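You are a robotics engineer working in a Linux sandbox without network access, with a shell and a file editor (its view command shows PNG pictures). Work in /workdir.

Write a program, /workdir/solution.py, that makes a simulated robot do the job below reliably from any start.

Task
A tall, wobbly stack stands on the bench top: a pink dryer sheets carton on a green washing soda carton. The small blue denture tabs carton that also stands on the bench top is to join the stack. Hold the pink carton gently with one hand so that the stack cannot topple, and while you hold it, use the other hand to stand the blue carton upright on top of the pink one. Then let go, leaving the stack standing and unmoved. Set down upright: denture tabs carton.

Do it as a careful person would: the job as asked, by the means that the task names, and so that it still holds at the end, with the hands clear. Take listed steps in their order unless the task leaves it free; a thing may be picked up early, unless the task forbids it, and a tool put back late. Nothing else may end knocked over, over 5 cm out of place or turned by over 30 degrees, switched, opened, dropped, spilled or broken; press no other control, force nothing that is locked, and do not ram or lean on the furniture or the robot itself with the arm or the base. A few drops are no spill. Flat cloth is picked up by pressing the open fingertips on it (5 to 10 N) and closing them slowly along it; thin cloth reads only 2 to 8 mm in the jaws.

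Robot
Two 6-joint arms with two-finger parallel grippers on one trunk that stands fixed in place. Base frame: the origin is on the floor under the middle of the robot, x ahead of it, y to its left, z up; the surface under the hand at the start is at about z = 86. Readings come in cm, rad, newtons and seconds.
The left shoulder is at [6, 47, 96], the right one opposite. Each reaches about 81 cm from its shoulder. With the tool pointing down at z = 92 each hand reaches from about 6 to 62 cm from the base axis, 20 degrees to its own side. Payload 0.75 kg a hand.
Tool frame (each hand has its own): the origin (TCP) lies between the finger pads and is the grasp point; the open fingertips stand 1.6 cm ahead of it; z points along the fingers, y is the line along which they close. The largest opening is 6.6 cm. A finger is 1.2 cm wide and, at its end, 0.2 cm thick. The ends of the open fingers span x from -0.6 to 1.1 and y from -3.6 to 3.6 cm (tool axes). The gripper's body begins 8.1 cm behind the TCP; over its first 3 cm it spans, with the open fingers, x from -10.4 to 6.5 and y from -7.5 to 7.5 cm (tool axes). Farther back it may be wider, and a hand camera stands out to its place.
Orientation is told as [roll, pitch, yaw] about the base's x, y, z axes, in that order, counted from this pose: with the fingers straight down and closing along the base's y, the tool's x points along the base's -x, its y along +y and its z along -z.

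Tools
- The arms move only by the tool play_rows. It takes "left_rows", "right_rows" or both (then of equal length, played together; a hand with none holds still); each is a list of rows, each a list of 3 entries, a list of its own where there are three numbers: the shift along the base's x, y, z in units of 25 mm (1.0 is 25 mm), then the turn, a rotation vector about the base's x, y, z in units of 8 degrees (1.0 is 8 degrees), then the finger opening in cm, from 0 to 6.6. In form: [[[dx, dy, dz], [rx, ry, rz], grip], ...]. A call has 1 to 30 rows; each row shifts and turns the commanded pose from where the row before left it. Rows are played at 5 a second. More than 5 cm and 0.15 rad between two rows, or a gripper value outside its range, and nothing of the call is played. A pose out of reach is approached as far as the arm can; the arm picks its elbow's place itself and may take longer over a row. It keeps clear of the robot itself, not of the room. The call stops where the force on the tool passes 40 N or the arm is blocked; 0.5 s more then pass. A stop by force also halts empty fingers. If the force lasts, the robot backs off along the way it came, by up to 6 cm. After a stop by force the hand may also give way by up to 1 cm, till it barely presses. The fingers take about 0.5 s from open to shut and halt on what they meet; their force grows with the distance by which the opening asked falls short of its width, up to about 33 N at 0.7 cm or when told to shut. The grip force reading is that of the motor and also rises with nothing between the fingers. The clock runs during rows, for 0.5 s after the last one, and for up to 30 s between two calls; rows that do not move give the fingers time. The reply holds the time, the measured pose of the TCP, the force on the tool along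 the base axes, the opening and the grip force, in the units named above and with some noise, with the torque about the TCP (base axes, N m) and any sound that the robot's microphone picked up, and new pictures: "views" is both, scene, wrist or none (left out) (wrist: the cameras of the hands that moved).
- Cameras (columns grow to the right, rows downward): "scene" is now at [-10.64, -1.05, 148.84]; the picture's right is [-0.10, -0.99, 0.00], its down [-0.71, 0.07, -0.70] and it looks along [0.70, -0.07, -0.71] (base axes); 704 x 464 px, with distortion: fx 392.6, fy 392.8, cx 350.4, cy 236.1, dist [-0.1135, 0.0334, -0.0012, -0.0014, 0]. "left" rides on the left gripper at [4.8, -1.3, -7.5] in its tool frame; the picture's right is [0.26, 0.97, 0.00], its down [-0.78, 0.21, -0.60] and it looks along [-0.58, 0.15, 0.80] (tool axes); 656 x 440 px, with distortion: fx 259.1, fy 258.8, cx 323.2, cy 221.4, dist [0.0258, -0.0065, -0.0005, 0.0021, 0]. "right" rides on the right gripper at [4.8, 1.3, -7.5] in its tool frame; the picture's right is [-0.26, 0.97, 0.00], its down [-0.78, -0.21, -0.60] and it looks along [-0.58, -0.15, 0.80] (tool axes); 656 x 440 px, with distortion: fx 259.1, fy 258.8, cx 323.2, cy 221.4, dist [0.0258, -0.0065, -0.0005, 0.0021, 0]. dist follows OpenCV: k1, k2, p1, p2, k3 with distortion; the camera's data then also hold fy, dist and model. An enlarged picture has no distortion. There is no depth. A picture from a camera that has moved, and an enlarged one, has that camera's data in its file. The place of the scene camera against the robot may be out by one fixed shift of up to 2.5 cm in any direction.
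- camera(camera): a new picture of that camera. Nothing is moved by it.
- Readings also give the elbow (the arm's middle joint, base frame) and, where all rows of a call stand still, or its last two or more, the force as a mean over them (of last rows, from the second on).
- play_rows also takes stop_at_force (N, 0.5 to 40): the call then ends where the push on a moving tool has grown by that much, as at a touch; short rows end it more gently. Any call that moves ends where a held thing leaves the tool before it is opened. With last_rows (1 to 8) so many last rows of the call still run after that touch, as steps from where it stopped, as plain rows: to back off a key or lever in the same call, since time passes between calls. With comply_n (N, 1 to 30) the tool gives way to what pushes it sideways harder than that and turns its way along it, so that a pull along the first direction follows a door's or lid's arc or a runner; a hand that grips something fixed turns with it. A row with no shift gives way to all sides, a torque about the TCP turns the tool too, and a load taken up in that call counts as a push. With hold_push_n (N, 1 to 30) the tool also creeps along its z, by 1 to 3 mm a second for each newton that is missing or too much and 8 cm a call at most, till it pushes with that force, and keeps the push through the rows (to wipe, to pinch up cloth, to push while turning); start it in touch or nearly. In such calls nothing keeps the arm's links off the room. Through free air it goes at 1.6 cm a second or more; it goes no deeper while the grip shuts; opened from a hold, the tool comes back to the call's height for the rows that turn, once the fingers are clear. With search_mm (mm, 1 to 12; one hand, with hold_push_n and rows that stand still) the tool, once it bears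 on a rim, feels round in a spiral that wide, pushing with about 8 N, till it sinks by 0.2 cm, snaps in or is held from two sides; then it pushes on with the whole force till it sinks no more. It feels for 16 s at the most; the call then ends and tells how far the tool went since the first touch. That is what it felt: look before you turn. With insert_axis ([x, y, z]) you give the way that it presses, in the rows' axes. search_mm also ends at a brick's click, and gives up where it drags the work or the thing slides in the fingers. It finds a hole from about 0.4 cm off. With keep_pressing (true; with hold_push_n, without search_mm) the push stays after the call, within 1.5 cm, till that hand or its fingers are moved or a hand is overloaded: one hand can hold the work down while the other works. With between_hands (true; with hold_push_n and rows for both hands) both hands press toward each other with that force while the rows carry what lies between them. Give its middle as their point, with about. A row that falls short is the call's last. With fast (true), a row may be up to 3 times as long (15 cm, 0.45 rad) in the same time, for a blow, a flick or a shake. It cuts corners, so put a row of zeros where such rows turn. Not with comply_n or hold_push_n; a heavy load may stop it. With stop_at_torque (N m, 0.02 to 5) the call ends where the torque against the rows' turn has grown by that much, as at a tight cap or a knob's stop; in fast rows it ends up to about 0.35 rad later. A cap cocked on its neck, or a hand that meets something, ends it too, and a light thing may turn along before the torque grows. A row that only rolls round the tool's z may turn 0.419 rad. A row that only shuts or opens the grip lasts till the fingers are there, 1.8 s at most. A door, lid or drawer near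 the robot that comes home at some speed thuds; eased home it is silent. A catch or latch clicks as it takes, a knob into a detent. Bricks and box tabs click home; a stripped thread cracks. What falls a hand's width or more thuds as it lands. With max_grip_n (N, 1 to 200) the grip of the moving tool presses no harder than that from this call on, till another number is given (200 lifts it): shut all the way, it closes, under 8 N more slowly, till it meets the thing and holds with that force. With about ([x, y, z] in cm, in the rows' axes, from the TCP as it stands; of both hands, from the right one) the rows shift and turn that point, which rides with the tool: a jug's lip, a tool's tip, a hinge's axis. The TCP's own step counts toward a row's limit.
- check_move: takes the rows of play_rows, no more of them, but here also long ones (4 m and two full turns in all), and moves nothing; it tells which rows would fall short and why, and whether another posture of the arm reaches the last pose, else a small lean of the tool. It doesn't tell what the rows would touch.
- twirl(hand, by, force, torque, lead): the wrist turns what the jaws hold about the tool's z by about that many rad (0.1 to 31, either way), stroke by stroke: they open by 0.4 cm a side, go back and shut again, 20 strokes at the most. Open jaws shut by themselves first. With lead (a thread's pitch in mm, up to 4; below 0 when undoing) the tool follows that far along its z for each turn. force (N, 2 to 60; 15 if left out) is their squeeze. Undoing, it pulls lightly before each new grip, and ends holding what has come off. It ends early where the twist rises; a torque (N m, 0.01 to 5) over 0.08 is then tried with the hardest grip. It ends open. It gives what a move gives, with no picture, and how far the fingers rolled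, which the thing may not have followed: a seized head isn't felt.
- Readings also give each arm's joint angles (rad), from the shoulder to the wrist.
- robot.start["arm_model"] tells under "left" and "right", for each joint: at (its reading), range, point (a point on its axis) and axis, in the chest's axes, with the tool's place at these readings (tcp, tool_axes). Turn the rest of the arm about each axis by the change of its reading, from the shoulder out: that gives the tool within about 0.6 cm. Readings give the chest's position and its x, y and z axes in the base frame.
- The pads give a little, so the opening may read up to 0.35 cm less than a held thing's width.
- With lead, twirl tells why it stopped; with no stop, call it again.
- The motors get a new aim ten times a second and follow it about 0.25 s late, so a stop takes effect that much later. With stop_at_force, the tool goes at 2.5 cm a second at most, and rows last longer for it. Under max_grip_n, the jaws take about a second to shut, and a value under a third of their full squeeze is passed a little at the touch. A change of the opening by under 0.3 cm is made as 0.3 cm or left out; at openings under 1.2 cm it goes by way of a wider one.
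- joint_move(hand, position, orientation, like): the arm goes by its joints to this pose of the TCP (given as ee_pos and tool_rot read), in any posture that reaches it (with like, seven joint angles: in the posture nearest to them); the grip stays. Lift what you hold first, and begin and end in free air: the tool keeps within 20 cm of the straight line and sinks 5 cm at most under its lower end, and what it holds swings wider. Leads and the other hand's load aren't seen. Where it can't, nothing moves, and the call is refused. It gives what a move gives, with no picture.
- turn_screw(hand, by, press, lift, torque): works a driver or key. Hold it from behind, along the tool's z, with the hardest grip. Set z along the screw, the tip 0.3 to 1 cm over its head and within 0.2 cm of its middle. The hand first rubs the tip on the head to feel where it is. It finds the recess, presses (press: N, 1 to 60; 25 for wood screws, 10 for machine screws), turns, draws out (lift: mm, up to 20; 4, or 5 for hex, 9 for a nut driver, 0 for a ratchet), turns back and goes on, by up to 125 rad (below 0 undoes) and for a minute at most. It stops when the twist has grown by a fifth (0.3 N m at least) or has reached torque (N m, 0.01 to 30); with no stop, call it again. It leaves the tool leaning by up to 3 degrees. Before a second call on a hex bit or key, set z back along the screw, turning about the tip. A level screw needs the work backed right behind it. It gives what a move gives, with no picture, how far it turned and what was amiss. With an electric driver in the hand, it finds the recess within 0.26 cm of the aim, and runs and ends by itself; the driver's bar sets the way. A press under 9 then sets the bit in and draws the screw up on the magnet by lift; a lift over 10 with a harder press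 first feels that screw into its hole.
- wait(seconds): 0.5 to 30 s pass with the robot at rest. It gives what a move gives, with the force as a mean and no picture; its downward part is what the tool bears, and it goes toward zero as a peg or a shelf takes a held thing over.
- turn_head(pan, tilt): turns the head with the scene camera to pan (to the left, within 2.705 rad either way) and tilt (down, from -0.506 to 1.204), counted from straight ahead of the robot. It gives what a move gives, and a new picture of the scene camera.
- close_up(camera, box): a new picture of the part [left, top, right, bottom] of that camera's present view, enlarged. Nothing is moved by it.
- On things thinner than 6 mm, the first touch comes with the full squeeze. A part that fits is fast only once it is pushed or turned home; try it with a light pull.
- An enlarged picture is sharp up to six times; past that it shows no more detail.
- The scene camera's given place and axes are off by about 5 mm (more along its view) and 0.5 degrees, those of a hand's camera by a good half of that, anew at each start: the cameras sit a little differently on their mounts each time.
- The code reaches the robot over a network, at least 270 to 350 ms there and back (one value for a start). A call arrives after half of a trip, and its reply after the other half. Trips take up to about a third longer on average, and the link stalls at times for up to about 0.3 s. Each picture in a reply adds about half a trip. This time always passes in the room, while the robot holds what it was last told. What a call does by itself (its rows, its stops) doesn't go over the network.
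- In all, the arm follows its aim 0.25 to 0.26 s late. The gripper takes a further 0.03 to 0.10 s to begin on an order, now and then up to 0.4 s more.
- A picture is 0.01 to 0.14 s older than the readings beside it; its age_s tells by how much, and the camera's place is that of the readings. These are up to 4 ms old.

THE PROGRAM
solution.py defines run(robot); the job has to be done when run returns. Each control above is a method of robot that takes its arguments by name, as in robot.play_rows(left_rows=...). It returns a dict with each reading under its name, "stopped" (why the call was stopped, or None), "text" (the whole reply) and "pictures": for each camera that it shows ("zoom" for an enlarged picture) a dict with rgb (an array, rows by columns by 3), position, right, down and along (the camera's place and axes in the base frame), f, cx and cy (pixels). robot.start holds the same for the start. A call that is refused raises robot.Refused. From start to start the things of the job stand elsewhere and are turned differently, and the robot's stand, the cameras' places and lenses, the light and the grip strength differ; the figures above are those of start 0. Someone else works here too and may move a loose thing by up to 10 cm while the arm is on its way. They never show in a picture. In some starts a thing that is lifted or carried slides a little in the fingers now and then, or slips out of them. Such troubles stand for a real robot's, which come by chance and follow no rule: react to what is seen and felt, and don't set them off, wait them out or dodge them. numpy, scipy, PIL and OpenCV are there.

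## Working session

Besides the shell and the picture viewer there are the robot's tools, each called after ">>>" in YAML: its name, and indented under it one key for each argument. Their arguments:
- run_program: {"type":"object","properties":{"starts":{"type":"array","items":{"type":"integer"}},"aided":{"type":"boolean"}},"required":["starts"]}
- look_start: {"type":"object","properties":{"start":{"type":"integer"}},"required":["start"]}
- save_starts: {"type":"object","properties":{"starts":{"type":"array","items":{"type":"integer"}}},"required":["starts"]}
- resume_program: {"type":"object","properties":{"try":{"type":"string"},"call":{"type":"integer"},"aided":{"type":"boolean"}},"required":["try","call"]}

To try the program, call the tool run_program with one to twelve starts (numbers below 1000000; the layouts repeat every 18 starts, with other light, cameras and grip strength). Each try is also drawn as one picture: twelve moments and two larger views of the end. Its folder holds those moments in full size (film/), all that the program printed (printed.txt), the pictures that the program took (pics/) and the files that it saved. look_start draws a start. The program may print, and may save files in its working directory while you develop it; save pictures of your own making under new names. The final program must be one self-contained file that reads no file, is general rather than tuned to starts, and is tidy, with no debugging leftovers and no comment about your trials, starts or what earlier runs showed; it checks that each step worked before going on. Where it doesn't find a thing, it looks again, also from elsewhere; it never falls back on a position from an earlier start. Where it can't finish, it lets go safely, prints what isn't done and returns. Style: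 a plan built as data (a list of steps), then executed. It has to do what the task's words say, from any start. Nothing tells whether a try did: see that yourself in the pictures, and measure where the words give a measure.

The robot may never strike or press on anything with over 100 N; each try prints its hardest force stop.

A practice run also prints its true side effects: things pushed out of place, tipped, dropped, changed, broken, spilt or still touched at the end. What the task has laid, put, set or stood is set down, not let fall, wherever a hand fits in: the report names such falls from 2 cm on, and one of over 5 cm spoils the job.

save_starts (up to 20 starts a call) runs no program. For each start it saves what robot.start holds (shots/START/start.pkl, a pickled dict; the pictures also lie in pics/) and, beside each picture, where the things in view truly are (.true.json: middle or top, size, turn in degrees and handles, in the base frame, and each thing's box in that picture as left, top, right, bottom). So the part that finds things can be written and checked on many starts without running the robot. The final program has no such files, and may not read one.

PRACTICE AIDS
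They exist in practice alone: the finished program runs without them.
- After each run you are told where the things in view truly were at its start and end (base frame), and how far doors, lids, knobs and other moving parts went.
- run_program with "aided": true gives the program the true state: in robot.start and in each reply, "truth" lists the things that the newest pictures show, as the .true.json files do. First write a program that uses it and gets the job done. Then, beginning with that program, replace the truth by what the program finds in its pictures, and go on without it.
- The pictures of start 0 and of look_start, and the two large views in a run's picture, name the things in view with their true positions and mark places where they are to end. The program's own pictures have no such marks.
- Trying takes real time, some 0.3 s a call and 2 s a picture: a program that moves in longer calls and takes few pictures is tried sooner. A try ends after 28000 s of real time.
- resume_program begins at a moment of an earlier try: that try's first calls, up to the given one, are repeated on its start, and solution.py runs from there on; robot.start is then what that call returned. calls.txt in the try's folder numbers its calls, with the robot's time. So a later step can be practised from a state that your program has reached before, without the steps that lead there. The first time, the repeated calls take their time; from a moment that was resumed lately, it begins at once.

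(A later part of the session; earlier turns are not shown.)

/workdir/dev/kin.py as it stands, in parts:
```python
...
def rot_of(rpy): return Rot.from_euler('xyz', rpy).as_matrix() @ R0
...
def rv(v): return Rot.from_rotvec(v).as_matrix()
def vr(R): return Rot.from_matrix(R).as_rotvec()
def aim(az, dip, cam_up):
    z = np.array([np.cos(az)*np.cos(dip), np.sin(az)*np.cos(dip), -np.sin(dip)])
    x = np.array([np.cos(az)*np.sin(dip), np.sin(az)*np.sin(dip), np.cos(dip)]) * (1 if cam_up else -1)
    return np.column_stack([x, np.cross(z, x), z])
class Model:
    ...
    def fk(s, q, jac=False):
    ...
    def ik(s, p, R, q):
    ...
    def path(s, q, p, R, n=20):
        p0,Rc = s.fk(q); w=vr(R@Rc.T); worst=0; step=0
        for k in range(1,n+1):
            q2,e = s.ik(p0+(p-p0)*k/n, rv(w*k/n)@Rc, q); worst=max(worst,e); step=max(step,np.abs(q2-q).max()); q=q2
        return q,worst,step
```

View /workdir/runs/003_start0/film.png

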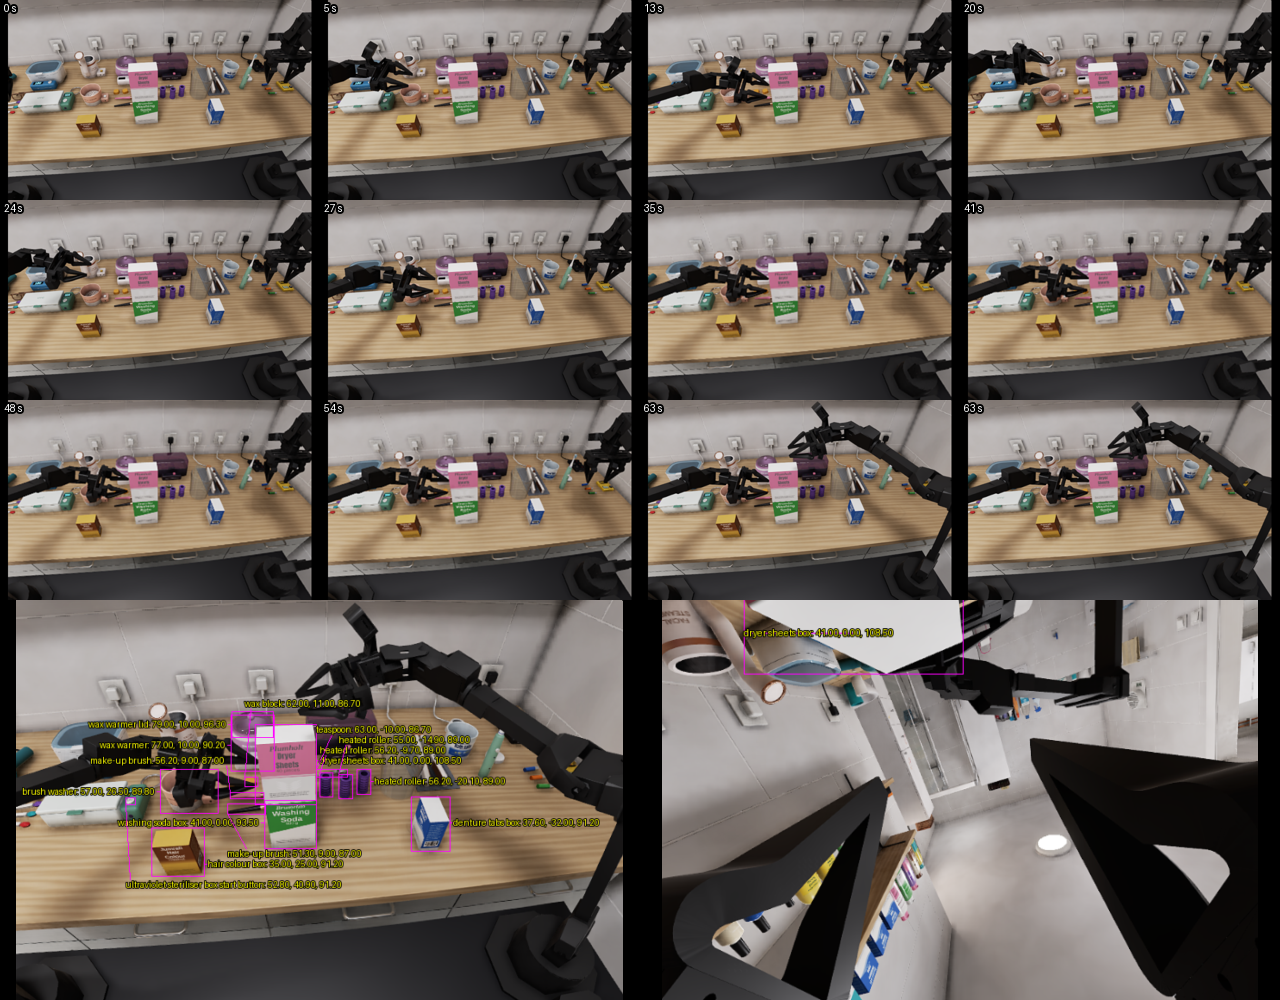

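```bash
cd /workdir; cat > dev/mont.py <<'EOF'
import sys, cv2, numpy as np
def mont(ims, cols, out, size=(656,440)):
    t=[]
    for im in ims:
        if isinstance(im,str): im=cv2.imread(im)
        k=min(size[0]/im.shape[1],size[1]/im.shape[0]); im=cv2.resize(im,None,fx=k,fy=k,interpolation=cv2.INTER_AREA)
        c=np.zeros((size[1],size[0],3),np.uint8); c[:im.shape[0],:im.shape[1]]=im[:size[1],:size[0]]; t.append(c)
    while len(t)%cols: t.append(np.zeros_like(t[0]))
    cv2.imwrite(out,np.vstack([np.hstack(t[i:i+cols]) for i in range(0,len(t),cols)]))
if __name__=='__main__':
    mont(sys.argv[3:],int(sys.argv[2]),sys.argv[1])
EOF
P=runs/003_start0/pics; python3 dev/mont.py v/a.png 2 $P/001_zoom.png $P/002_zoom.png $P/006_left.png $P/007_left.png $P/011_left.png $P/012_left.png $P/034_zoom.png $P/033_right.png; cat $P/001_zoom.json; python3 -c "
import cv2
for n in ('001','002','034'): print(cv2.imread('$P/'+n+'_zoom.png').shape)"
```

```text
{"position": [-10.64, -1.05, 148.84], "right": [-0.1041, -0.9946, 0.0], "down": [-0.7064, 0.0739, -0.704], "along": [0.7001, -0.0732, -0.7102], "f": 1890.0, "cx": -289.1, "cy": 113.3, "age_s": 0.07}(461, 704, 3)
(461, 704, 3)
(461, 704, 3)
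```

View /workdir/v/a.png

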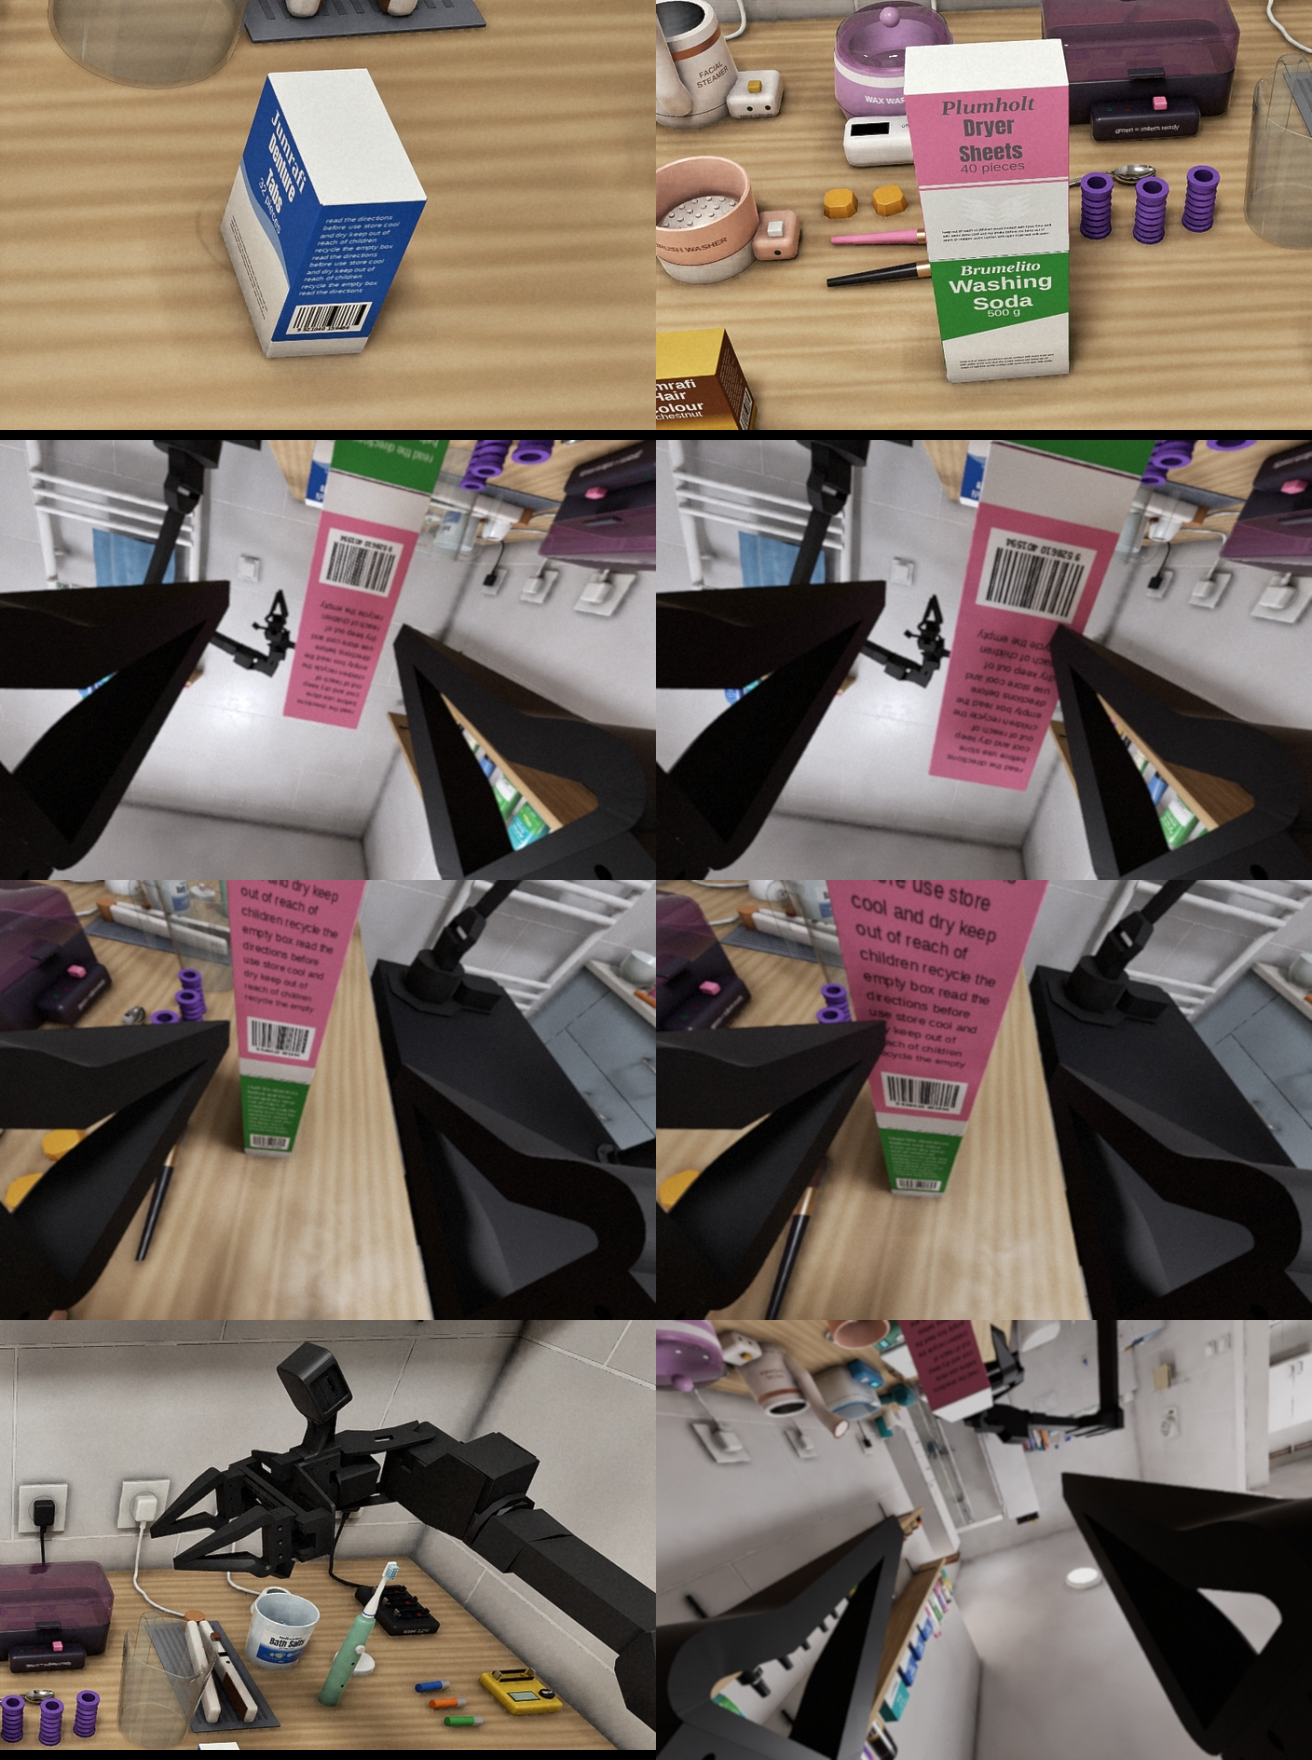

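```bash
cd /workdir/dev && cat > t2.py <<'EOF'
from kin import *
import pickle,re
np.set_printoptions(precision=1,suppress=True,linewidth=200)
LOG=pickle.load(open('../runs/003_start0/log.pkl','rb'))
st=LOG[0][1]; M={s:Model(st,s) for s in ('left','right')}
lines=[l for l in open('../runs/003_start0/printed.txt') if ' cmd [' in l]
recs=[r for r in LOG if 'left_ee_pos' in r[1]][1:]
prev={s:M[s].at for s in M}
for l,(tag,r) in zip(lines,recs):
    side='left' if ' left t' in l else 'right'
    cmd=np.array(re.search(r'cmd \[(.*?)\]',l).group(1).split(),float)
    w=np.radians(np.array(re.search(r'deg \[(.*?)\]',l).group(1).split(),float))
    R=rot_of(r[side+'_tool_rot']); Rc=rv(w).T@R
    q=np.array(r[side+'_joint angles']); m=M[side]
    qm,_=m.ik(np.array(r[side+'_ee_pos']),R,q); qc,_=m.ik(cmd,Rc,q)
    print(f'{tag:10s}', 'fk-read',(m.fk(q)[0]-r[side+'_ee_pos'])*10,'lag mrad',((qc-qm)*1000)[m.idx],'moved',((qm-prev[side])*1000)[m.idx]); prev[side]=qm
EOF
python3 t2.py; cd ..; python3 - <<'EOF'
import cv2,numpy as np,sys
sys.path.insert(0,'dev')
from mont import mont
ims=[]
for f in ['runs/003_start0/pics/006_left.png','runs/003_start0/pics/011_left.png','shots/9/pics/000_left.png','shots/9/pics/000_right.png']:
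    im=cv2.imread(f)[110:280,170:480]; im=(255*(im/255.)**0.55).astype(np.uint8); ims.append(cv2.resize(im,None,fx=3,fy=3,interpolation=cv2.INTER_CUBIC))
mont(ims,2,'v/a.png',(930,510))
EOF
```

```text
Ldn far    fk-read [ 0.  -0.3  0.1] lag mrad [  5.1   2.7 -20.5  -6.9  -3.3   0.8] moved [  144.5   338.2   220.7  1437.8  -510.2 -1766.8]
still      fk-read [ 0.1 -0.1  0.4] lag mrad [  4.5   2.7 -19.1  -6.8  -2.8   0.2] moved [ 0.5  0.  -1.5 -0.2 -0.4  0.7]
still      fk-read [0.2 0.1 0.3] lag mrad [  2.9   1.7 -17.4  -6.3  -4.1   0.4] moved [ 1.6  1.1 -1.7 -0.5  1.4 -0.2]
Ldn 14     fk-read [ 0.3 -0.3  0.2] lag mrad [-0.2  2.3 -8.4 -8.2 -5.3  6.1] moved [ 216.   122.5   43.6  114.2 -216.7 -169.7]
Ldn 9      fk-read [ 0.3  0.2 -0.3] lag mrad [ -1.1   1.7 -19.9  -7.3  -4.3  12. ] moved [ 119.5   63.1  -74.8   31.  -110.8   22.2]
back       fk-read [0.3 0.  0.2] lag mrad [ -2.6 -28.9 -21.8 -11.7   3.5  10.4] moved [-330.  -175.   -75.6 -162.5  339.7  269.1]
half       fk-read [-0.1 -0.4  0.3] lag mrad [ -1.6 -16.7 -17.6   4.   12.9  -7. ] moved [  -1.   -12.1   -4.3  -14.9   -8.6 1587.2]
Lup far    fk-read [ 0.4  0.1 -0.6] lag mrad [ -3.2 -15.6   4.6  25.    2.4 -19.6] moved [   1.6   -1.   -22.3  -20.3    9.9 1584.1]
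Lup 14     fk-read [-0.5 -0.2  0.2] lag mrad [  1.7  10.6   5.3  31.3   0.7 -24.8] moved [ 207.9   93.6  122.9  102.2 -233.  -222. ]
Lup 9      fk-read [ 0.5 -0.1 -0. ] lag mrad [  0.8   8.3  -7.1  34.    0.2 -21. ] moved [ 119.5   66.2  -73.9   21.3 -110.9   26.4]
nudge      fk-read [ 0.2  0.2 -0.1] lag mrad [ -1.    7.6  -6.9  33.    2.7 -21.4] moved [ 0.6  3.5 -4.1  0.1 -1.4  1.4]
nudge      fk-read [0.3 0.1 0.1] lag mrad [ -2.    8.3  -6.8  32.9   4.6 -22.3] moved [-0.2  2.1 -3.9 -0.8 -0.7  2.2]
nudge      fk-read [ 0.5  0.1 -0.7] lag mrad [ -3.6   5.9  -6.5  30.9   6.9 -22.5] moved [ 0.4  5.1 -4.3  0.9 -1.2  1.5]
nudge      fk-read [ 0.3  0.1 -0. ] lag mrad [ -4.2   6.9  -8.1  29.7   6.4 -20.9] moved [-0.6  1.8 -2.2  0.5  1.7 -0.5]
nudge      fk-read [ 0.  -0.  -0.1] lag mrad [ -5.2   5.   -5.1  28.3   9.  -20.6] moved [-0.1  4.7 -6.9  0.4 -1.5  1.1]
nudge      fk-read [-0.  -0.3 -0.6] lag mrad [ -5.8   7.2  -7.5  25.2  10.8 -19.6] moved [-0.5  0.5 -1.5  2.1 -0.9  0.2]
nudge      fk-read [-0.2 -0.4  0. ] lag mrad [ -4.2   2.9  -0.7  27.7   7.5 -22. ] moved [-0.5  1.6 -2.9 -1.4  2.4  0.9]
nudge      fk-read [-0.3 -0.4  0. ] lag mrad [ -2.9  -0.1   3.6  28.7   6.2 -23.3] moved [-0.1  0.3 -0.4 -0.1  0.1  0.1]
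nudge      fk-read [-0.3 -0.4  0.3] lag mrad [ -2.3  -2.1   5.8  29.6   7.6 -24.8] moved [ 0.5 -0.9  1.6 -0.  -2.6  0.3]
nudge      fk-read [-0.2 -0.2 -0.1] lag mrad [ -0.6  -6.5  11.2  32.5   3.4 -27.3] moved [-0.5  1.7 -1.6 -2.   3.2  1.4]
nudge      fk-read [ 0.1 -0.1  0.7] lag mrad [ -0.3  -8.5   8.6  31.8   4.3 -26.9] moved [ 0.9 -0.8  6.5  1.6 -2.2 -1.7]
nudge      fk-read [0.2 0.1 0.2] lag mrad [  0.2 -11.    8.   33.7   3.3 -29.2] moved [ 0.6 -0.2  4.4 -0.9 -0.1  1.2]
nudge      fk-read [0.4 0.4 0.2] lag mrad [  0.6 -13.9   7.6  31.9   2.9 -27.4] moved [ 0.7  0.1  4.2  2.7 -0.8 -3.1]
nudge      fk-read [ 0.3  0.5 -0.2] lag mrad [  0.5 -16.1   8.2  33.3   2.7 -27.4] moved [ 1.3 -0.5  3.2 -0.5 -0.8 -1.1]
nudge      fk-read [0.4 0.1 0.1] lag mrad [  0.7 -19.1  10.7  33.3   1.3 -27.8] moved [ 1.   0.1  1.4  0.9  0.  -0.7]
nudge      fk-read [ 0.2  0.1 -0.7] lag mrad [ -0.1 -21.2   8.5  32.8   2.7 -26.4] moved [ 2.  -0.6  5.9  1.5 -2.4 -2.7]
Rdn far    fk-read [ 0.6  0.1 -0.5] lag mrad [  1.1   5.  -20.8  -2.3   8.2  -6.8] moved [  160.9   319.    -84.6  1291.2  -466.2 -1417.3]
Rdn over   fk-read [ 0.7 -0.2 -0.3] lag mrad [ -0.8   5.5 -28.3 -10.1   9.    6. ] moved [ 435.9  244.9 -314.1 -127.5 -380.7  214.3]
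```

View /workdir/v/a.png

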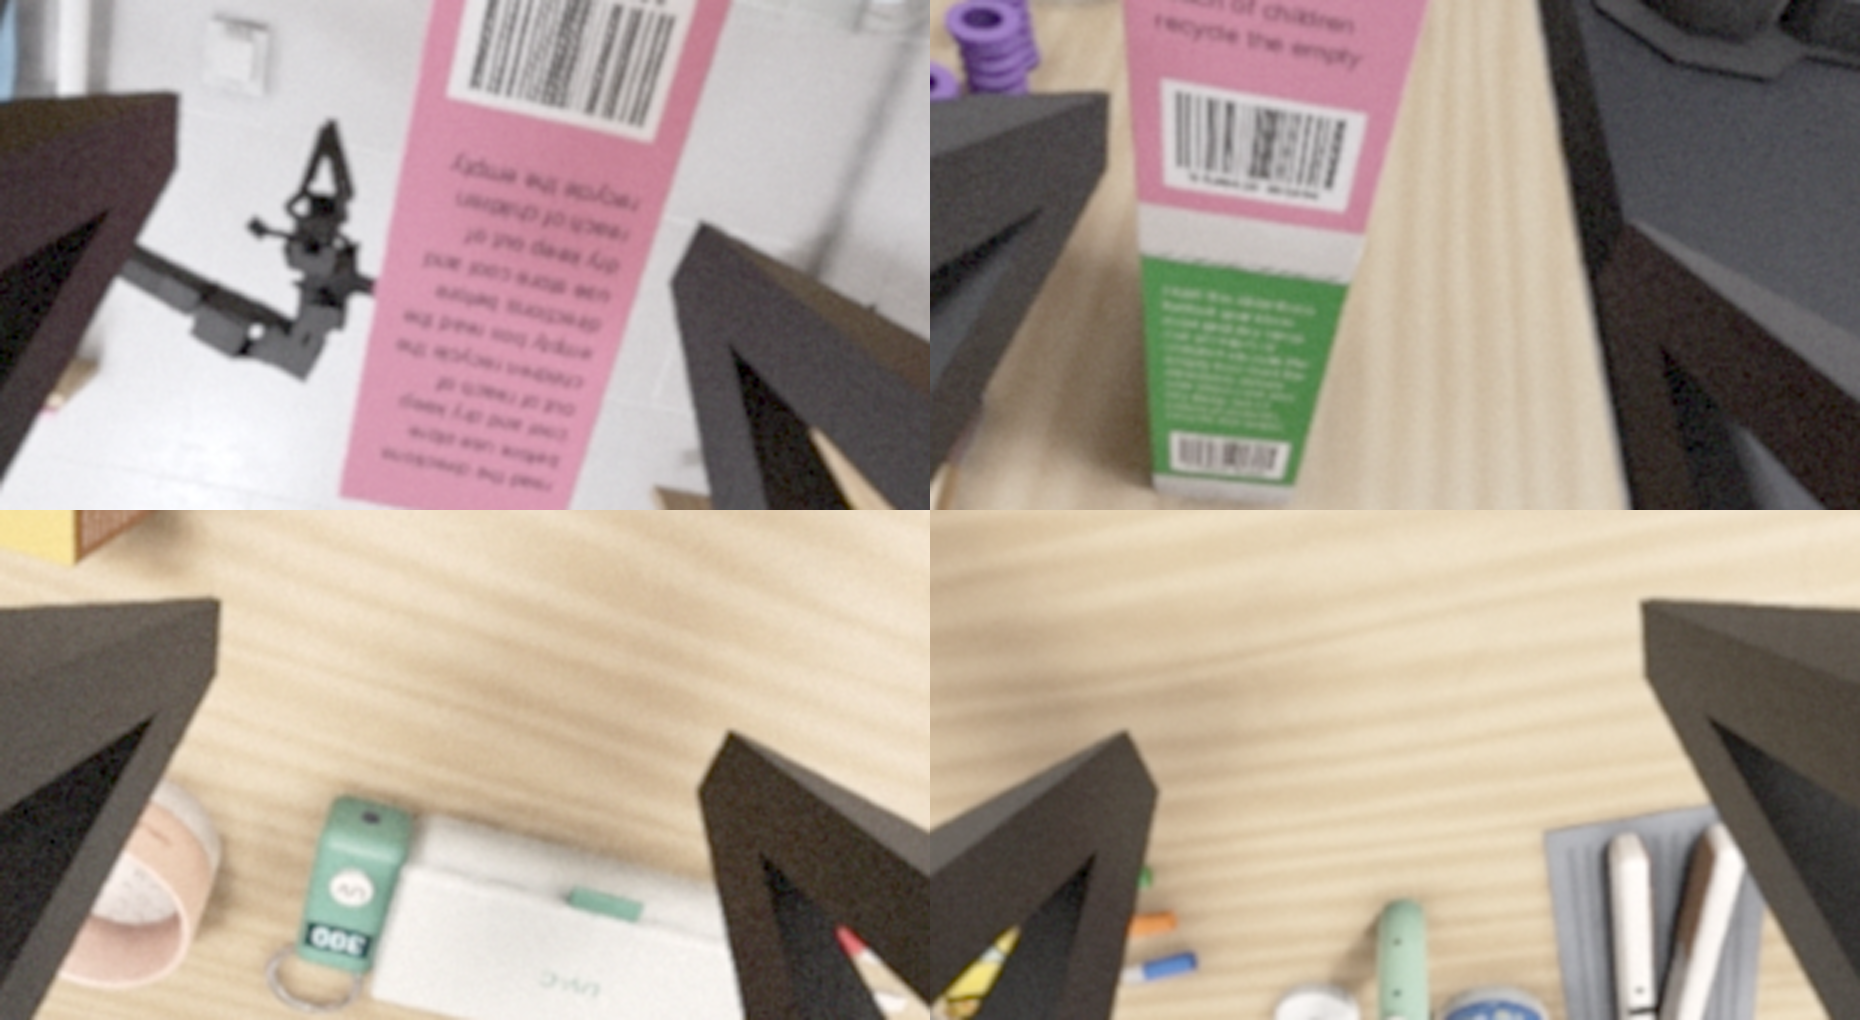

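```bash
cd /workdir/dev && cat > ex2.py <<'EOF'
import pickle
LOG=[]
np.set_printoptions(precision=1,suppress=True,linewidth=200)
class Arm:
    def __init__(s, robot, side):
        s.robot=robot; s.side=side; s.m=Model(robot.start,side)
        s.p=np.array(robot.start[side+'_ee_pos']); s.R=rot_of(robot.start[side+'_tool_rot']); s.g=6.6
        s.q=np.array(robot.start[side+'_joint angles']); s.qc=s.q.copy()
    def note(s,r,tag):
        q=np.array(r[s.side+'_joint angles']); s.qc,_=s.m.ik(s.p,s.R,q)
        qm,_=s.m.ik(np.array(r[s.side+'_ee_pos']),rot_of(r[s.side+'_tool_rot']),q)
        print(f'{tag:10s}',s.side[0],r['time_s'],'lag',((s.qc-q)*1000)[s.m.idx],'moved',((q-s.q)*1000)[s.m.idx],'q-ik',((q-qm)*1000)[s.m.idx],r['stopped'] or '')
        s.q=q; LOG.append((tag,s.side,r,s.qc.copy(),s.p.copy(),s.R.copy()))
    def go(s, p, R=None, step=2.5, hold=1, tag='', n=1, **kw):
        p=np.array(p,float); R=s.R if R is None else R
        w=vr(R@s.R.T); n=int(max(n,np.ceil(np.linalg.norm(p-s.p)/step),np.ceil(np.linalg.norm(w)/0.12)))
        rows=[[list((p-s.p)/n/2.5), list(np.degrees(w)/n/8), s.g]]*n+[[[0,0,0],[0,0,0],s.g]]*hold
        rows=[[[float(a) for a in r[0]],[float(a) for a in r[1]],float(r[2])] for r in rows]
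        while rows:
            r=s.robot.play_rows(**{s.side+'_rows':rows[:30]}, **(kw if len(rows)<=30 else {})); rows=rows[30:]
        s.p=p; s.R=R; s.note(r,tag); return r
    def dq(s,d,**kw):
        q=s.qc.copy(); q[s.m.idx]+=np.array(d)/1000; s.go(*s.m.fk(q),**kw)
def run(robot):
    rad=np.radians
    T={t['name']:t for t in robot.start['truth']}
    LOG.append(('start',None,robot.start))
    pink=np.array(T['dryer sheets box']['centre']); blue=np.array(T['denture tabs box']['centre'])
    L=Arm(robot,'left'); Rr=Arm(robot,'right')
    for a in (L,Rr):
        a.go(a.p,tag='zero')
        for g in (3.3,0,6.6):
            a.g=g; r=a.go(a.p,tag=f'grip{g}',hold=5,views='wrist'); print(r[a.side+'_grip_width'],r[a.side+'_grip_force'])
    L.go([pink[0],pink[1]+22,116],aim(rad(-90),rad(10),False),tag='far',views='wrist')
    L.go([pink[0],pink[1]+15,110],tag='15',views='wrist')
    for t in (1,3,10,20): L.note(robot.wait(seconds=t),f'wait{t}')
    for k in range(2):
        for sg in (1,-1):
            for i in range(5): L.dq(sg*np.array([4,-12,12,6,6,6]),tag=f'step{sg}',n=2,**({'views':'wrist'} if i==4 else {}))
    for t in (3,10): L.note(robot.wait(seconds=t),f'wait{t}')
    L.go([pink[0],pink[1]+10,110],tag='10',views='wrist')
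    Rr.go([pink[0],pink[1]-22,124],aim(rad(90),rad(10),False),tag='Rfar',views='wrist')
    Rr.go([pink[0],pink[1]-16,114],tag='R16',views='wrist')
    for sg in (1,-1,1):
        for i in range(5): Rr.dq(sg*np.array([4,-12,12,6,6,6]),tag=f'step{sg}',n=2,**({'views':'wrist'} if i==4 else {}))
    pickle.dump(LOG,open('log.pkl','wb'))
EOF
cat kin.py ex2.py > ../solution.py
```

```text
(no output)
```

>>> run_program:
  starts: [1,4]
  aided: true

```text
start 1: the program ran to its end; ended at 139 s after 54 calls; force stops 0; side effects: none; picture: runs/004_start1/film.png
truly, at the start (base frame, cm): dryer sheets box middle [46.0, 5.0, 108.5], turned -90.0 degrees; denture tabs box middle [52.6, -9.9, 91.2], turned -171.0 degrees; hair colour box middle [40.0, 30.0, 91.2], turned -90.0 degrees; toothbrush head middle [63.8, -53.0, 104.9], turned -90.0 degrees; ultraviolet steriliser box start button middle [57.8, 45.9, 91.2], slid to -0.0 (shut 0.0, open 0.3); electric toothbrush power button middle [62.4, -53.0, 96.5], slid to -0.0 (shut 0.0, open 0.3); ultraviolet steriliser box lid middle [59.9, 59.0, 91.7], turned to -0.0 degrees (shut 0.0, open 100.0); electric toothbrush middle [64.0, -53.0, 93.5], turned -90.0 degrees; ultraviolet steriliser box middle [60.0, 56.6, 88.5], turned -90.0 degrees; brush washer pad middle [62.0, 33.0, 89.3], turned to 0.0 degrees (shut 0.0, open 360.0); brush washer middle [62.0, 31.5, 89.8], turned -90.0 degrees; bench jug middle [62.5, -25.0, 93.2], turned 0.0 degrees
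truly, at the end (base frame, cm): dryer sheets box middle [46.0, 5.0, 108.5], turned -90.0 degrees; denture tabs box middle [52.6, -9.9, 91.2], turned -171.0 degrees; washing soda box middle [46.0, 5.0, 93.5], turned -90.0 degrees; hair colour box middle [40.0, 30.0, 91.2], turned -90.0 degrees; make-up brush middle [56.3, 14.0, 87.0], turned -86.0 degrees; make-up brush middle [61.2, 14.0, 87.0], turned -95.0 degrees; heated roller middle [61.2, -15.1, 89.0], turned -90.0 degrees; heated roller middle [61.2, -4.7, 89.0], turned -90.0 degrees; wax block middle [67.0, 16.0, 86.7], turned -70.0 degrees; bench jug middle [62.5, -25.0, 93.2], turned 0.0 degrees; wax block middle [67.0, 21.0, 86.7], turned -90.0 degrees; brush washer middle [62.0, 31.5, 89.8], turned -90.0 degrees; teaspoon middle [68.0, -5.0, 86.7], turned -86.0 degrees; ultraviolet steriliser box start button middle [57.8, 45.9, 91.2], slid to -0.0 (shut 0.0, open 0.3); roller heater switch middle [76.2, -13.5, 90.0], slid to 0.0 (shut 0.0, open 1.8); wax warmer lid middle [84.0, 15.0, 96.3], turned to -0.0 degrees (shut 0.0, open 105.0)
truly, parts that move: ultraviolet steriliser box start button slides from 0 (shut) to 3 (open) mm: -0 at the start, -0 to -0 on the way, -0 at the end; electric toothbrush power button slides from 0 (shut) to 3 (open) mm: -0 at the start, -0 to -0 on the way, -0 at the end; ultraviolet steriliser box lid turns from 0 (shut) to 100 (open) degrees: -0 at the start, -0 to -0 on the way, -0 at the end; brush washer pad turns from 0 (shut) to 360 (open) degrees: 0 at the start, 0 to 0 on the way, 0 at the end; brush washer switch slides from 0 (shut) to 18 (open) mm: 0 at the start, 0 to 0 on the way, 0 at the end; wax warmer dial turns from 0 (shut) to 180 (open) degrees: 0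 at the start, 0 to 0 on the way, 0 at the end; roller heater switch slides from 0 (shut) to 18 (open) mm: 0 at the start, 0 to 0 on the way, 0 at the end; wax warmer lid turns from 0 (shut) to 105 (open) degrees: -0 at the start, -0 to -0 on the way, -0 at the end
11.2  -6.9   1.6   2.5] moved [-2.  3. -4. -2. -2.  0.] q-ik [-0.9 -0.5 -0.  -1.  -0.5  0.5] 
10         l 109.1 lag [  1.2  -5.3 -13.1  -5.7  -3.2   7.4] moved [ 115.   39.  -52.   31. -104.   23.] q-ik [-0.7 -0.3  0.4  0.3  0.9 -0.1] 
Rfar       r 113.7 lag [ -4.5   3.7 -18.8   4.1  14.4  -2.6] moved [  259.   520.  -286.  1361.  -573. -1416.] q-ik [ 0.9 -1.9  3.   0.9 -2.6 -1.5] 
R16        r 115.9 lag [  1.3   7.4 -15.7  -4.9  -1.2   5.4] moved [ 129.   79.  214.  107. -166. -297.] q-ik [ 0.6 -1.6  2.1  0.4 -2.7 -0.6] 
step1      r 117.6 lag [ 0.3 -5.6 -3.7 -3.9  4.8  7.4] moved [5. 1. 0. 5. 0. 4.] q-ik [ 1.1 -0.3 -1.2 -0.  -0.1  0.7] 
step1      r 119.1 lag [  1.3 -17.6   2.3  -1.9   6.8   1.4] moved [ 3.  0.  6.  4.  4. 12.] q-ik [-1.3  0.5 -1.4  0.7  1.2  0.4] 
step1      r 120.6 lag [  1.3 -29.6  -2.7  -5.9   7.8   3.4] moved [ 4.  0. 17. 10.  5.  4.] q-ik [-0.1 -0.5  1.   1.3 -1.   0. ] 
step1      r 122.0 lag [  0.3 -38.6  -1.7  -4.9   9.8   8.3] moved [ 5. -3. 11.  5.  4.  1.] q-ik [-0.2  1.5 -1.2  0.3  1.3 -1.8] 
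step1      r 123.5 lag [ -0.7 -41.6   2.4  -2.9   3.7   7.3] moved [ 5. -9.  8.  4. 12.  7.] q-ik [ 0.2 -1.6 -0.2 -0.8 -0.4  0.2] 
step-1     r 125.1 lag [ -3.7 -29.6  -9.6  -8.9  -2.3   1.3] moved [-1.  0.  0.  0.  0.  0.] q-ik [ 0.6  1.3 -1.6 -0.1  2.2 -0.6] 
step-1     r 126.6 lag [ -3.7 -17.6 -11.6  -7.9  -4.3  -1.7] moved [ -4.   0. -10.  -7.  -4.  -3.] q-ik [ 0.6  0.2  1.1  1.7 -1.8 -1.2] 
step-1     r 128.1 lag [ -4.7  -5.6 -18.6 -11.9  -0.3   4.3] moved [ -3.   0.  -5.  -2. -10. -12.] q-ik [ 0.4  0.6 -1.3 -1.   1.3  0.6] 
step-1     r 129.6 lag [-6.7 -4.6 -7.6 -7.9 -1.3 -2.7] moved [ -2.  11. -23. -10.  -5.   1.] q-ik [ 0.2 -0.  -1.3  0.5  1.5  0. ] 
step-1     r 131.1 lag [-6.7 -4.6 -7.6 -6.9 -3.3 -3.7] moved [ -4.  12. -12.  -7.  -4.  -5.] q-ik [-0.6  0.3 -1.5 -1.1 -0.3  1.1] 
step1      r 132.7 lag [ -2.7 -18.6  -2.6  -5.9   2.7   4.3] moved [ 0.  2.  7.  5.  0. -2.] q-ik [-0.1  1.4 -0.   0.   1.2 -0.7] 
step1      r 134.2 lag [ -0.7 -30.6   1.4   0.1   6.7   3.3] moved [2. 0. 8. 0. 2. 7.] q-ik [-0.1  1.3 -1.  -0.6 -0.8  0.3] 
step1      r 135.7 lag [ -0.7 -36.6  -4.6  -2.9   9.7   9.3] moved [ 4. -6. 18.  9.  3.  0.] q-ik [ 0.5  0.1 -1.7  0.4  0.1  0.6] 
step1      r 137.1 lag [  0.3 -36.6  -6.6  -1.9   9.7   8.3] moved [  3. -12.  14.   5.   6.   7.] q-ik [ 0.3  1.6 -1.7 -1.   2.5 -0. ] 
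step1      r 138.6 lag [  2.3 -38.6   2.4   1.1   3.7   1.3] moved [  2. -10.   3.   3.  12.  13.] q-ik [ 1.  -1.1  0.7 -0.3 -3.2  0.2]

start 4: the program ran to its end; ended at 135 s after 54 calls; force stops 0; side effects: none; picture: runs/004_start4/film.png
truly, at the start (base frame, cm): dryer sheets box middle [41.0, 5.0, 108.5], turned -90.0 degrees; denture tabs box middle [36.9, -15.8, 91.2], turned -43.0 degrees; hair colour box middle [35.0, 30.0, 91.2], turned -90.0 degrees; toothbrush head middle [58.8, -53.0, 104.9], turned -90.0 degrees; ultraviolet steriliser box start button middle [52.8, 45.9, 91.2], slid to -0.0 (shut 0.0, open 0.3); electric toothbrush power button middle [57.4, -53.0, 96.5], slid to -0.0 (shut 0.0, open 0.3); ultraviolet steriliser box lid middle [54.9, 59.0, 91.7], turned to -0.0 degrees (shut 0.0, open 100.0); electric toothbrush middle [59.0, -53.0, 93.5], turned -90.0 degrees; ultraviolet steriliser box middle [55.0, 56.6, 88.5], turned -90.0 degrees; brush washer pad middle [57.0, 33.0, 89.3], turned to 0.0 degrees (shut 0.0, open 360.0); brush washer middle [57.0, 31.5, 89.8], turned -90.0 degrees; bench jug middle [57.5, -25.0, 93.2], turned 0.0 degrees; brush washer switch middle [55.8, 26.1, 89.3], slid to 0.0 (shut 0.0, open 1.8); rechargeable battery middle [51.9, -70.0, 86.7], turned -94.0 degrees
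truly, at the end (base frame, cm): dryer sheets box middle [41.0, 5.0, 108.5], turned -90.0 degrees; denture tabs box middle [36.9, -15.8, 91.2], turned -43.0 degrees; washing soda box middle [41.0, 5.0, 93.5], turned -90.0 degrees; hair colour box middle [35.0, 30.0, 91.2], turned -90.0 degrees; make-up brush middle [51.3, 14.0, 87.0], turned -86.0 degrees; make-up brush middle [56.2, 14.0, 87.0], turned -95.0 degrees; heated roller middle [55.0, -9.9, 89.0], turned -90.0 degrees; heated roller middle [56.2, -15.1, 89.0], turned -90.0 degrees; heated roller middle [56.2, -4.7, 89.0], turned -90.0 degrees; bench jug middle [57.5, -25.0, 93.2], turned 0.0 degrees; wax block middle [62.0, 16.0, 86.7], turned -70.0 degrees; wax block middle [62.0, 21.0, 86.7], turned -90.0 degrees; brush washer middle [57.0, 31.5, 89.8], turned -90.0 degrees; teaspoon middle [63.0, -5.0, 86.7], turned -86.0 degrees; ultraviolet steriliser box start button middle [52.8, 45.9, 91.2], slid to -0.0 (shut 0.0, open 0.3); roller heater switch middle [71.2, -13.5, 90.0], slid to 0.0 (shut 0.0, open 1.8)
truly, parts that move: ultraviolet steriliser box start button slides from 0 (shut) to 3 (open) mm: -0 at the start, -0 to -0 on the way, -0 at the end; electric toothbrush power button slides from 0 (shut) to 3 (open) mm: -0 at the start, -0 to -0 on the way, -0 at the end; ultraviolet steriliser box lid turns from 0 (shut) to 100 (open) degrees: -0 at the start, -0 to -0 on the way, -0 at the end; brush washer pad turns from 0 (shut) to 360 (open) degrees: 0 at the start, 0 to 0 on the way, 0 at the end; brush washer switch slides from 0 (shut) to 18 (open) mm: 0 at the start, 0 to 0 on the way, 0 at the end; roller heater switch slides from 0 (shut) to 18 (open) mm: 0 at the start, 0 to 0 on the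 way, 0 at the end
9 -7.6 -2.5  0.1] moved [-1.  1. -2.  0. -2.  0.] q-ik [ 0.4  0.6  0.1  0.4 -0.5 -1.1] 
10         l 105.8 lag [ -0.4   0.8 -18.8  -5.2  -4.1   7.4] moved [ 131.   37.  -44.   43. -119.   14.] q-ik [ 0.9 -1.3  1.8  0.4 -0.7 -1.2] 
Rfar       r 110.4 lag [  1.1   7.2 -24.1  -5.8  10.2   5.7] moved [  286.   349.   -61.  1381.  -613. -1468.] q-ik [ 0.6 -1.1 -0.  -0.8 -0.6  1.1] 
R16        r 112.6 lag [ 0.7  0.8 -0.5 -1.6 -2.7 -2.3] moved [ 150.  110.  181.  122. -178. -297.] q-ik [-1.7  0.5  0.6  0.5  1.8 -1.4] 
step1      r 114.1 lag [ -1.3 -11.2  -8.5  -7.6   5.3   7.7] moved [ 6.  0. 20. 12. -2. -4.] q-ik [ 1.3 -1.9  1.8  0.7 -0.8 -0.7] 
step1      r 115.5 lag [ -0.3 -23.2  -3.5  -1.6  11.3   4.7] moved [3. 0. 7. 0. 0. 9.] q-ik [-0.9 -1.   0.4 -0.  -1.  -0.1] 
step1      r 117.0 lag [ -0.3 -30.2  -5.5  -0.6  10.3   6.7] moved [ 4. -5. 14.  5.  7.  4.] q-ik [-0.  -0.3  1.1 -1.1 -1.2  0.1] 
step1      r 118.4 lag [ -3.3 -31.2  -7.5  -7.6  12.3  12.7] moved [  7. -11.  14.  13.   4.   0.] q-ik [ 0.9  0.9 -0.2 -0.6  0.1  0.5] 
step1      r 119.8 lag [ -4.3 -30.2  -3.5  -1.6  13.3   6.7] moved [  5. -13.   8.   0.   5.  12.] q-ik [ 1.4 -0.2  0.6 -0.5 -0.7  0.8] 
step-1     r 121.3 lag [ -6.3 -18.2 -15.5  -7.6   4.3   0.7] moved [-2.  0.  0.  0.  3.  0.] q-ik [ 0.5  1.3  0.6  0.6  1.3 -0.4] 
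step-1     r 122.7 lag [ -5.3  -4.2 -19.5 -13.6  -0.7   3.7] moved [-5. -2. -8.  0. -1. -9.] q-ik [ 1.5 -1.5  2.2  2.5 -2.3 -2.5] 
step-1     r 124.1 lag [ -5.3   0.8 -18.5 -13.6  -2.7   2.7] moved [ -4.   7. -13.  -6.  -4.  -5.] q-ik [-1.1  1.1  0.2  0.4  1.4 -0.4] 
step-1     r 125.5 lag [ -6.3   2.8 -16.5  -7.6   3.3   3.7] moved [ -3.  10. -14. -12. -12.  -7.] q-ik [ 0.2  0.3 -0.6 -1.2  2.1 -0.9] 
step-1     r 127.0 lag [ -5.3   2.8 -20.5 -13.6  -0.7   1.7] moved [-5. 12. -8.  0. -2. -4.] q-ik [ 1.1 -0.4  1.1 -0.9 -1.2 -0.4] 
step1      r 128.5 lag [-1.3 -9.2 -8.5 -5.6  6.3  1.7] moved [ 0.  0.  0. -2. -1.  6.] q-ik [-0.7  0.9  0.  -1.1  2.6 -0.1] 
step1      r 129.9 lag [ -2.3 -21.2  -4.5   0.4  11.3   6.7] moved [5. 0. 8. 0. 1. 1.] q-ik [ 0.6  0.8 -1.9 -1.4 -0.3 -0.5] 
step1      r 131.4 lag [ -0.3 -30.2  -3.5  -0.6   8.3   3.7] moved [ 2. -3. 11.  7.  9.  9.] q-ik [ 0.1 -0.6  0.3  0.4  1.6 -1.4] 
step1      r 132.9 lag [ -3.3 -31.2  -7.5  -7.6  12.3   9.7] moved [  7. -11.  16.  13.   2.   0.] q-ik [ 0.4  0.2 -0.1  0.3 -0.4  0.5] 
step1      r 134.3 lag [ -4.3 -30.2  -3.4  -1.6  13.3  -0.3] moved [  5. -13.   8.   0.   5.  16.] q-ik [-0.2  1.7 -0.1  1.2  1.7 -0.6]
```

```bash
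cd /workdir; head -47 runs/004_start1/printed.txt | sed 's/q-ik.*//' ; sed -n 15,43p runs/004_start4/printed.txt | sed 's/q-ik.*//' | grep -v step
```

```text
zero       l 1.1 lag [ 1.7 -1.7  1.6 -0.1 -1.6  0.3] moved [0. 0. 0. 0. 0. 0.] 
grip3.3    l 3.4 lag [-0.3 -1.7  1.6 -0.1 -1.6  0.3] moved [2. 0. 0. 0. 0. 0.] 
3.3 0.1
grip0      l 5.8 lag [-0.3 -1.7  1.6 -0.1 -2.6  0.3] moved [0. 0. 0. 0. 1. 0.] 
0.0 20.8
grip6.6    l 8.9 lag [-0.3 -1.7  1.6 -0.1 -2.6  0.3] moved [0. 0. 0. 0. 0. 0.] 
6.57 0.0
zero       r 10.3 lag [ 0.9 -1.3  2.  -2.  -3.2 -1.7] moved [0. 0. 0. 2. 1. 0.] 
grip3.3    r 12.6 lag [ 0.9 -1.3  2.  -2.  -2.2 -1.7] moved [ 0.  0.  0.  0. -1.  0.] 
3.3 0.0
grip0      r 15.0 lag [ 0.9 -1.3  2.  -2.  -2.2 -1.7] moved [0. 0. 0. 0. 0. 0.] 
0.0 21.4
grip6.6    r 17.7 lag [ 2.9 -1.3  2.  -2.  -2.2 -1.7] moved [-2.  0.  0.  0.  0.  0.] 
6.57 0.1
far        l 22.3 lag [  5.6  -1.3 -24.5  -1.4  -0.1   3.1] moved [    1.   490.    33.  1403.  -370. -1744.] 
15         l 24.3 lag [ 1.5 -3.1  3.7 -1.9 -7.4 -8.4] moved [ 177.   75.   77.   67. -183. -143.] 
wait1      l 26.4 lag [ 1.5 -3.1  3.7 -1.9 -7.4 -8.4] moved [0. 0. 0. 0. 0. 0.] 
wait3      l 30.2 lag [ 1.4 -5.1  2.7 -3.9 -7.4 -8.4] moved [0. 2. 1. 2. 0. 0.] 
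wait10     l 41.1 lag [-0.5 -7.2 -1.2 -3.9 -5.4 -8.4] moved [ 2.  2.  4.  0. -2.  0.] 
wait20     l 62.1 lag [ -0.5 -10.2  -1.2  -4.9  -4.4  -6.4] moved [ 0.  3.  0.  1. -1. -2.] 
step1      l 63.5 lag [  0.5 -22.2  -3.2  -4.9   1.6  -0.4] moved [ 3.  0. 14.  6.  0.  0.] 
step1      l 65.1 lag [  2.5 -34.2  -1.2  -5.9  -0.4   3.6] moved [ 2.  0. 10.  7.  8.  2.] 
step1      l 66.5 lag [  1.5 -34.2  -0.2  -4.9   1.6   6.6] moved [  5. -12.  11.   5.   4.   3.] 
step1      l 68.0 lag [  2.5 -37.2   2.8  -5.9   0.6   5.6] moved [ 3. -9.  9.  7.  7.  7.] 
step1      l 69.5 lag [  0.5 -39.2   0.8  -6.9   3.6   4.6] moved [  6. -10.  14.   7.   3.   7.] 
step-1     l 71.1 lag [ -4.5 -25.2  -9.2 -12.9  -4.4  -1.4] moved [ 1. -2. -2.  0.  2.  0.] 
step-1     l 72.6 lag [ -7.5 -13.2 -16.2  -9.9  -3.4   2.6] moved [ -1.   0.  -5.  -9.  -7. -10.] 
step-1     l 74.1 lag [ -4.5  -1.2 -12.2  -5.9  -6.4   1.6] moved [ -7.   0. -16. -10.  -3.  -5.] 
step-1     l 75.6 lag [ -6.5  -7.2 -15.2 -11.9  -8.4   2.6] moved [-2. 18. -9.  0. -4. -7.] 
step-1     l 77.1 lag [ -1.5  -5.2 -13.2  -6.9  -7.4   2.6] moved [ -9.  10. -14. -11.  -7.  -6.] 
step1      l 78.8 lag [  2.5 -17.2  -1.2  -2.9  -1.4   4.6] moved [0. 0. 0. 2. 0. 4.] 
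step1      l 80.4 lag [  1.5 -29.2   1.8   1.1   2.6   5.6] moved [5. 0. 9. 2. 2. 5.] 
step1      l 81.8 lag [ -0.5 -38.2   3.8  -0.9   1.6  -0.4] moved [ 6. -3. 10.  8.  7. 12.] 
step1      l 83.3 lag [ -1.5 -30.2  -5.2  -1.9   4.6   5.6] moved [  5. -20.  21.   7.   3.   0.] 
step1      l 84.7 lag [ -0.5 -35.2  -0.2  -2.9   3.6   2.5] moved [ 3. -7.  7.  7.  7.  9.] 
step-1     l 86.5 lag [ -3.5 -22.2 -12.2  -8.9  -4.4  -0.5] moved [-1. -1.  0.  0.  2. -3.] 
step-1     l 88.2 lag [ -1.5 -10.2 -16.2  -7.9  -8.4   0.5] moved [-6.  0. -8. -7. -2. -7.] 
step-1     l 89.7 lag [ -2.5  -3.2 -12.2  -3.9  -7.4  -1.5] moved [ -3.   5. -16. -10.  -7.  -4.] 
step-1     l 91.1 lag [ -1.5  -3.2 -17.2  -9.9 -10.4   4.5] moved [ -5.  12.  -7.   0.  -3. -12.] 
step-1     l 92.5 lag [ -3.5  -0.2 -17.2  -8.9  -0.4   2.5] moved [ -2.   9. -12.  -7. -16.  -4.] 
wait3      l 96.6 lag [ -3.5  -0.2 -15.2  -8.9  -0.4   2.5] moved [ 0.  0. -2.  0.  0.  0.] 
wait10     l 107.4 lag [ -1.5  -3.2 -11.2  -6.9   1.6   2.5] moved [-2.  3. -4. -2. -2.  0.] 
10         l 109.1 lag [  1.2  -5.3 -13.1  -5.7  -3.2   7.4] moved [ 115.   39.  -52.   31. -104.   23.] 
Rfar       r 113.7 lag [ -4.5   3.7 -18.8   4.1  14.4  -2.6] moved [  259.   520.  -286.  1361.  -573. -1416.] 
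R16        r 115.9 lag [  1.3   7.4 -15.7  -4.9  -1.2   5.4] moved [ 129.   79.  214.  107. -166. -297.] 
step1      r 117.6 lag [ 0.3 -5.6 -3.7 -3.9  4.8  7.4] moved [5. 1. 0. 5. 0. 4.] 
step1      r 119.1 lag [  1.3 -17.6   2.3  -1.9   6.8   1.4] moved [ 3.  0.  6.  4.  4. 12.] 
far        l 21.4 lag [  2.3  -0.7 -13.1  -1.5   1.8  -0.1] moved [    5.   330.   225.  1405.  -379. -1789.] 
15         l 23.4 lag [ 4.3 -3.   3.1 -3.6 -9.5  5.1] moved [ 195.   87.   89.   89. -199. -171.] 
wait1      l 25.3 lag [ 4.3 -3.   2.1 -3.6 -9.5  5.1] moved [0. 0. 1. 0. 0. 0.] 
wait3      l 29.1 lag [ 2.3 -5.   0.1 -3.6 -9.5  5.1] moved [2. 2. 2. 0. 0. 0.] 
wait10     l 39.9 lag [ 2.3 -7.  -3.9 -3.6 -7.5  5.1] moved [ 0.  2.  4.  0. -2.  0.] 
wait20     l 60.7 lag [  2.3 -10.   -3.9  -5.6  -5.5   5.1] moved [ 0.  3.  0.  2. -2.  0.] 
wait3      l 93.4 lag [ -2.7  -2.  -10.9  -7.6  -4.5   0.1] moved [ 0.  2. -3. -1.  0.  0.] 
wait10     l 104.2 lag [-1.7 -3.  -8.9 -7.6 -2.5  0.1] moved [-1.  1. -2.  0. -2.  0.] 
10         l 105.8 lag [ -0.4   0.8 -18.8  -5.2  -4.1   7.4] moved [ 131.   37.  -44.   43. -119.   14.] 
```

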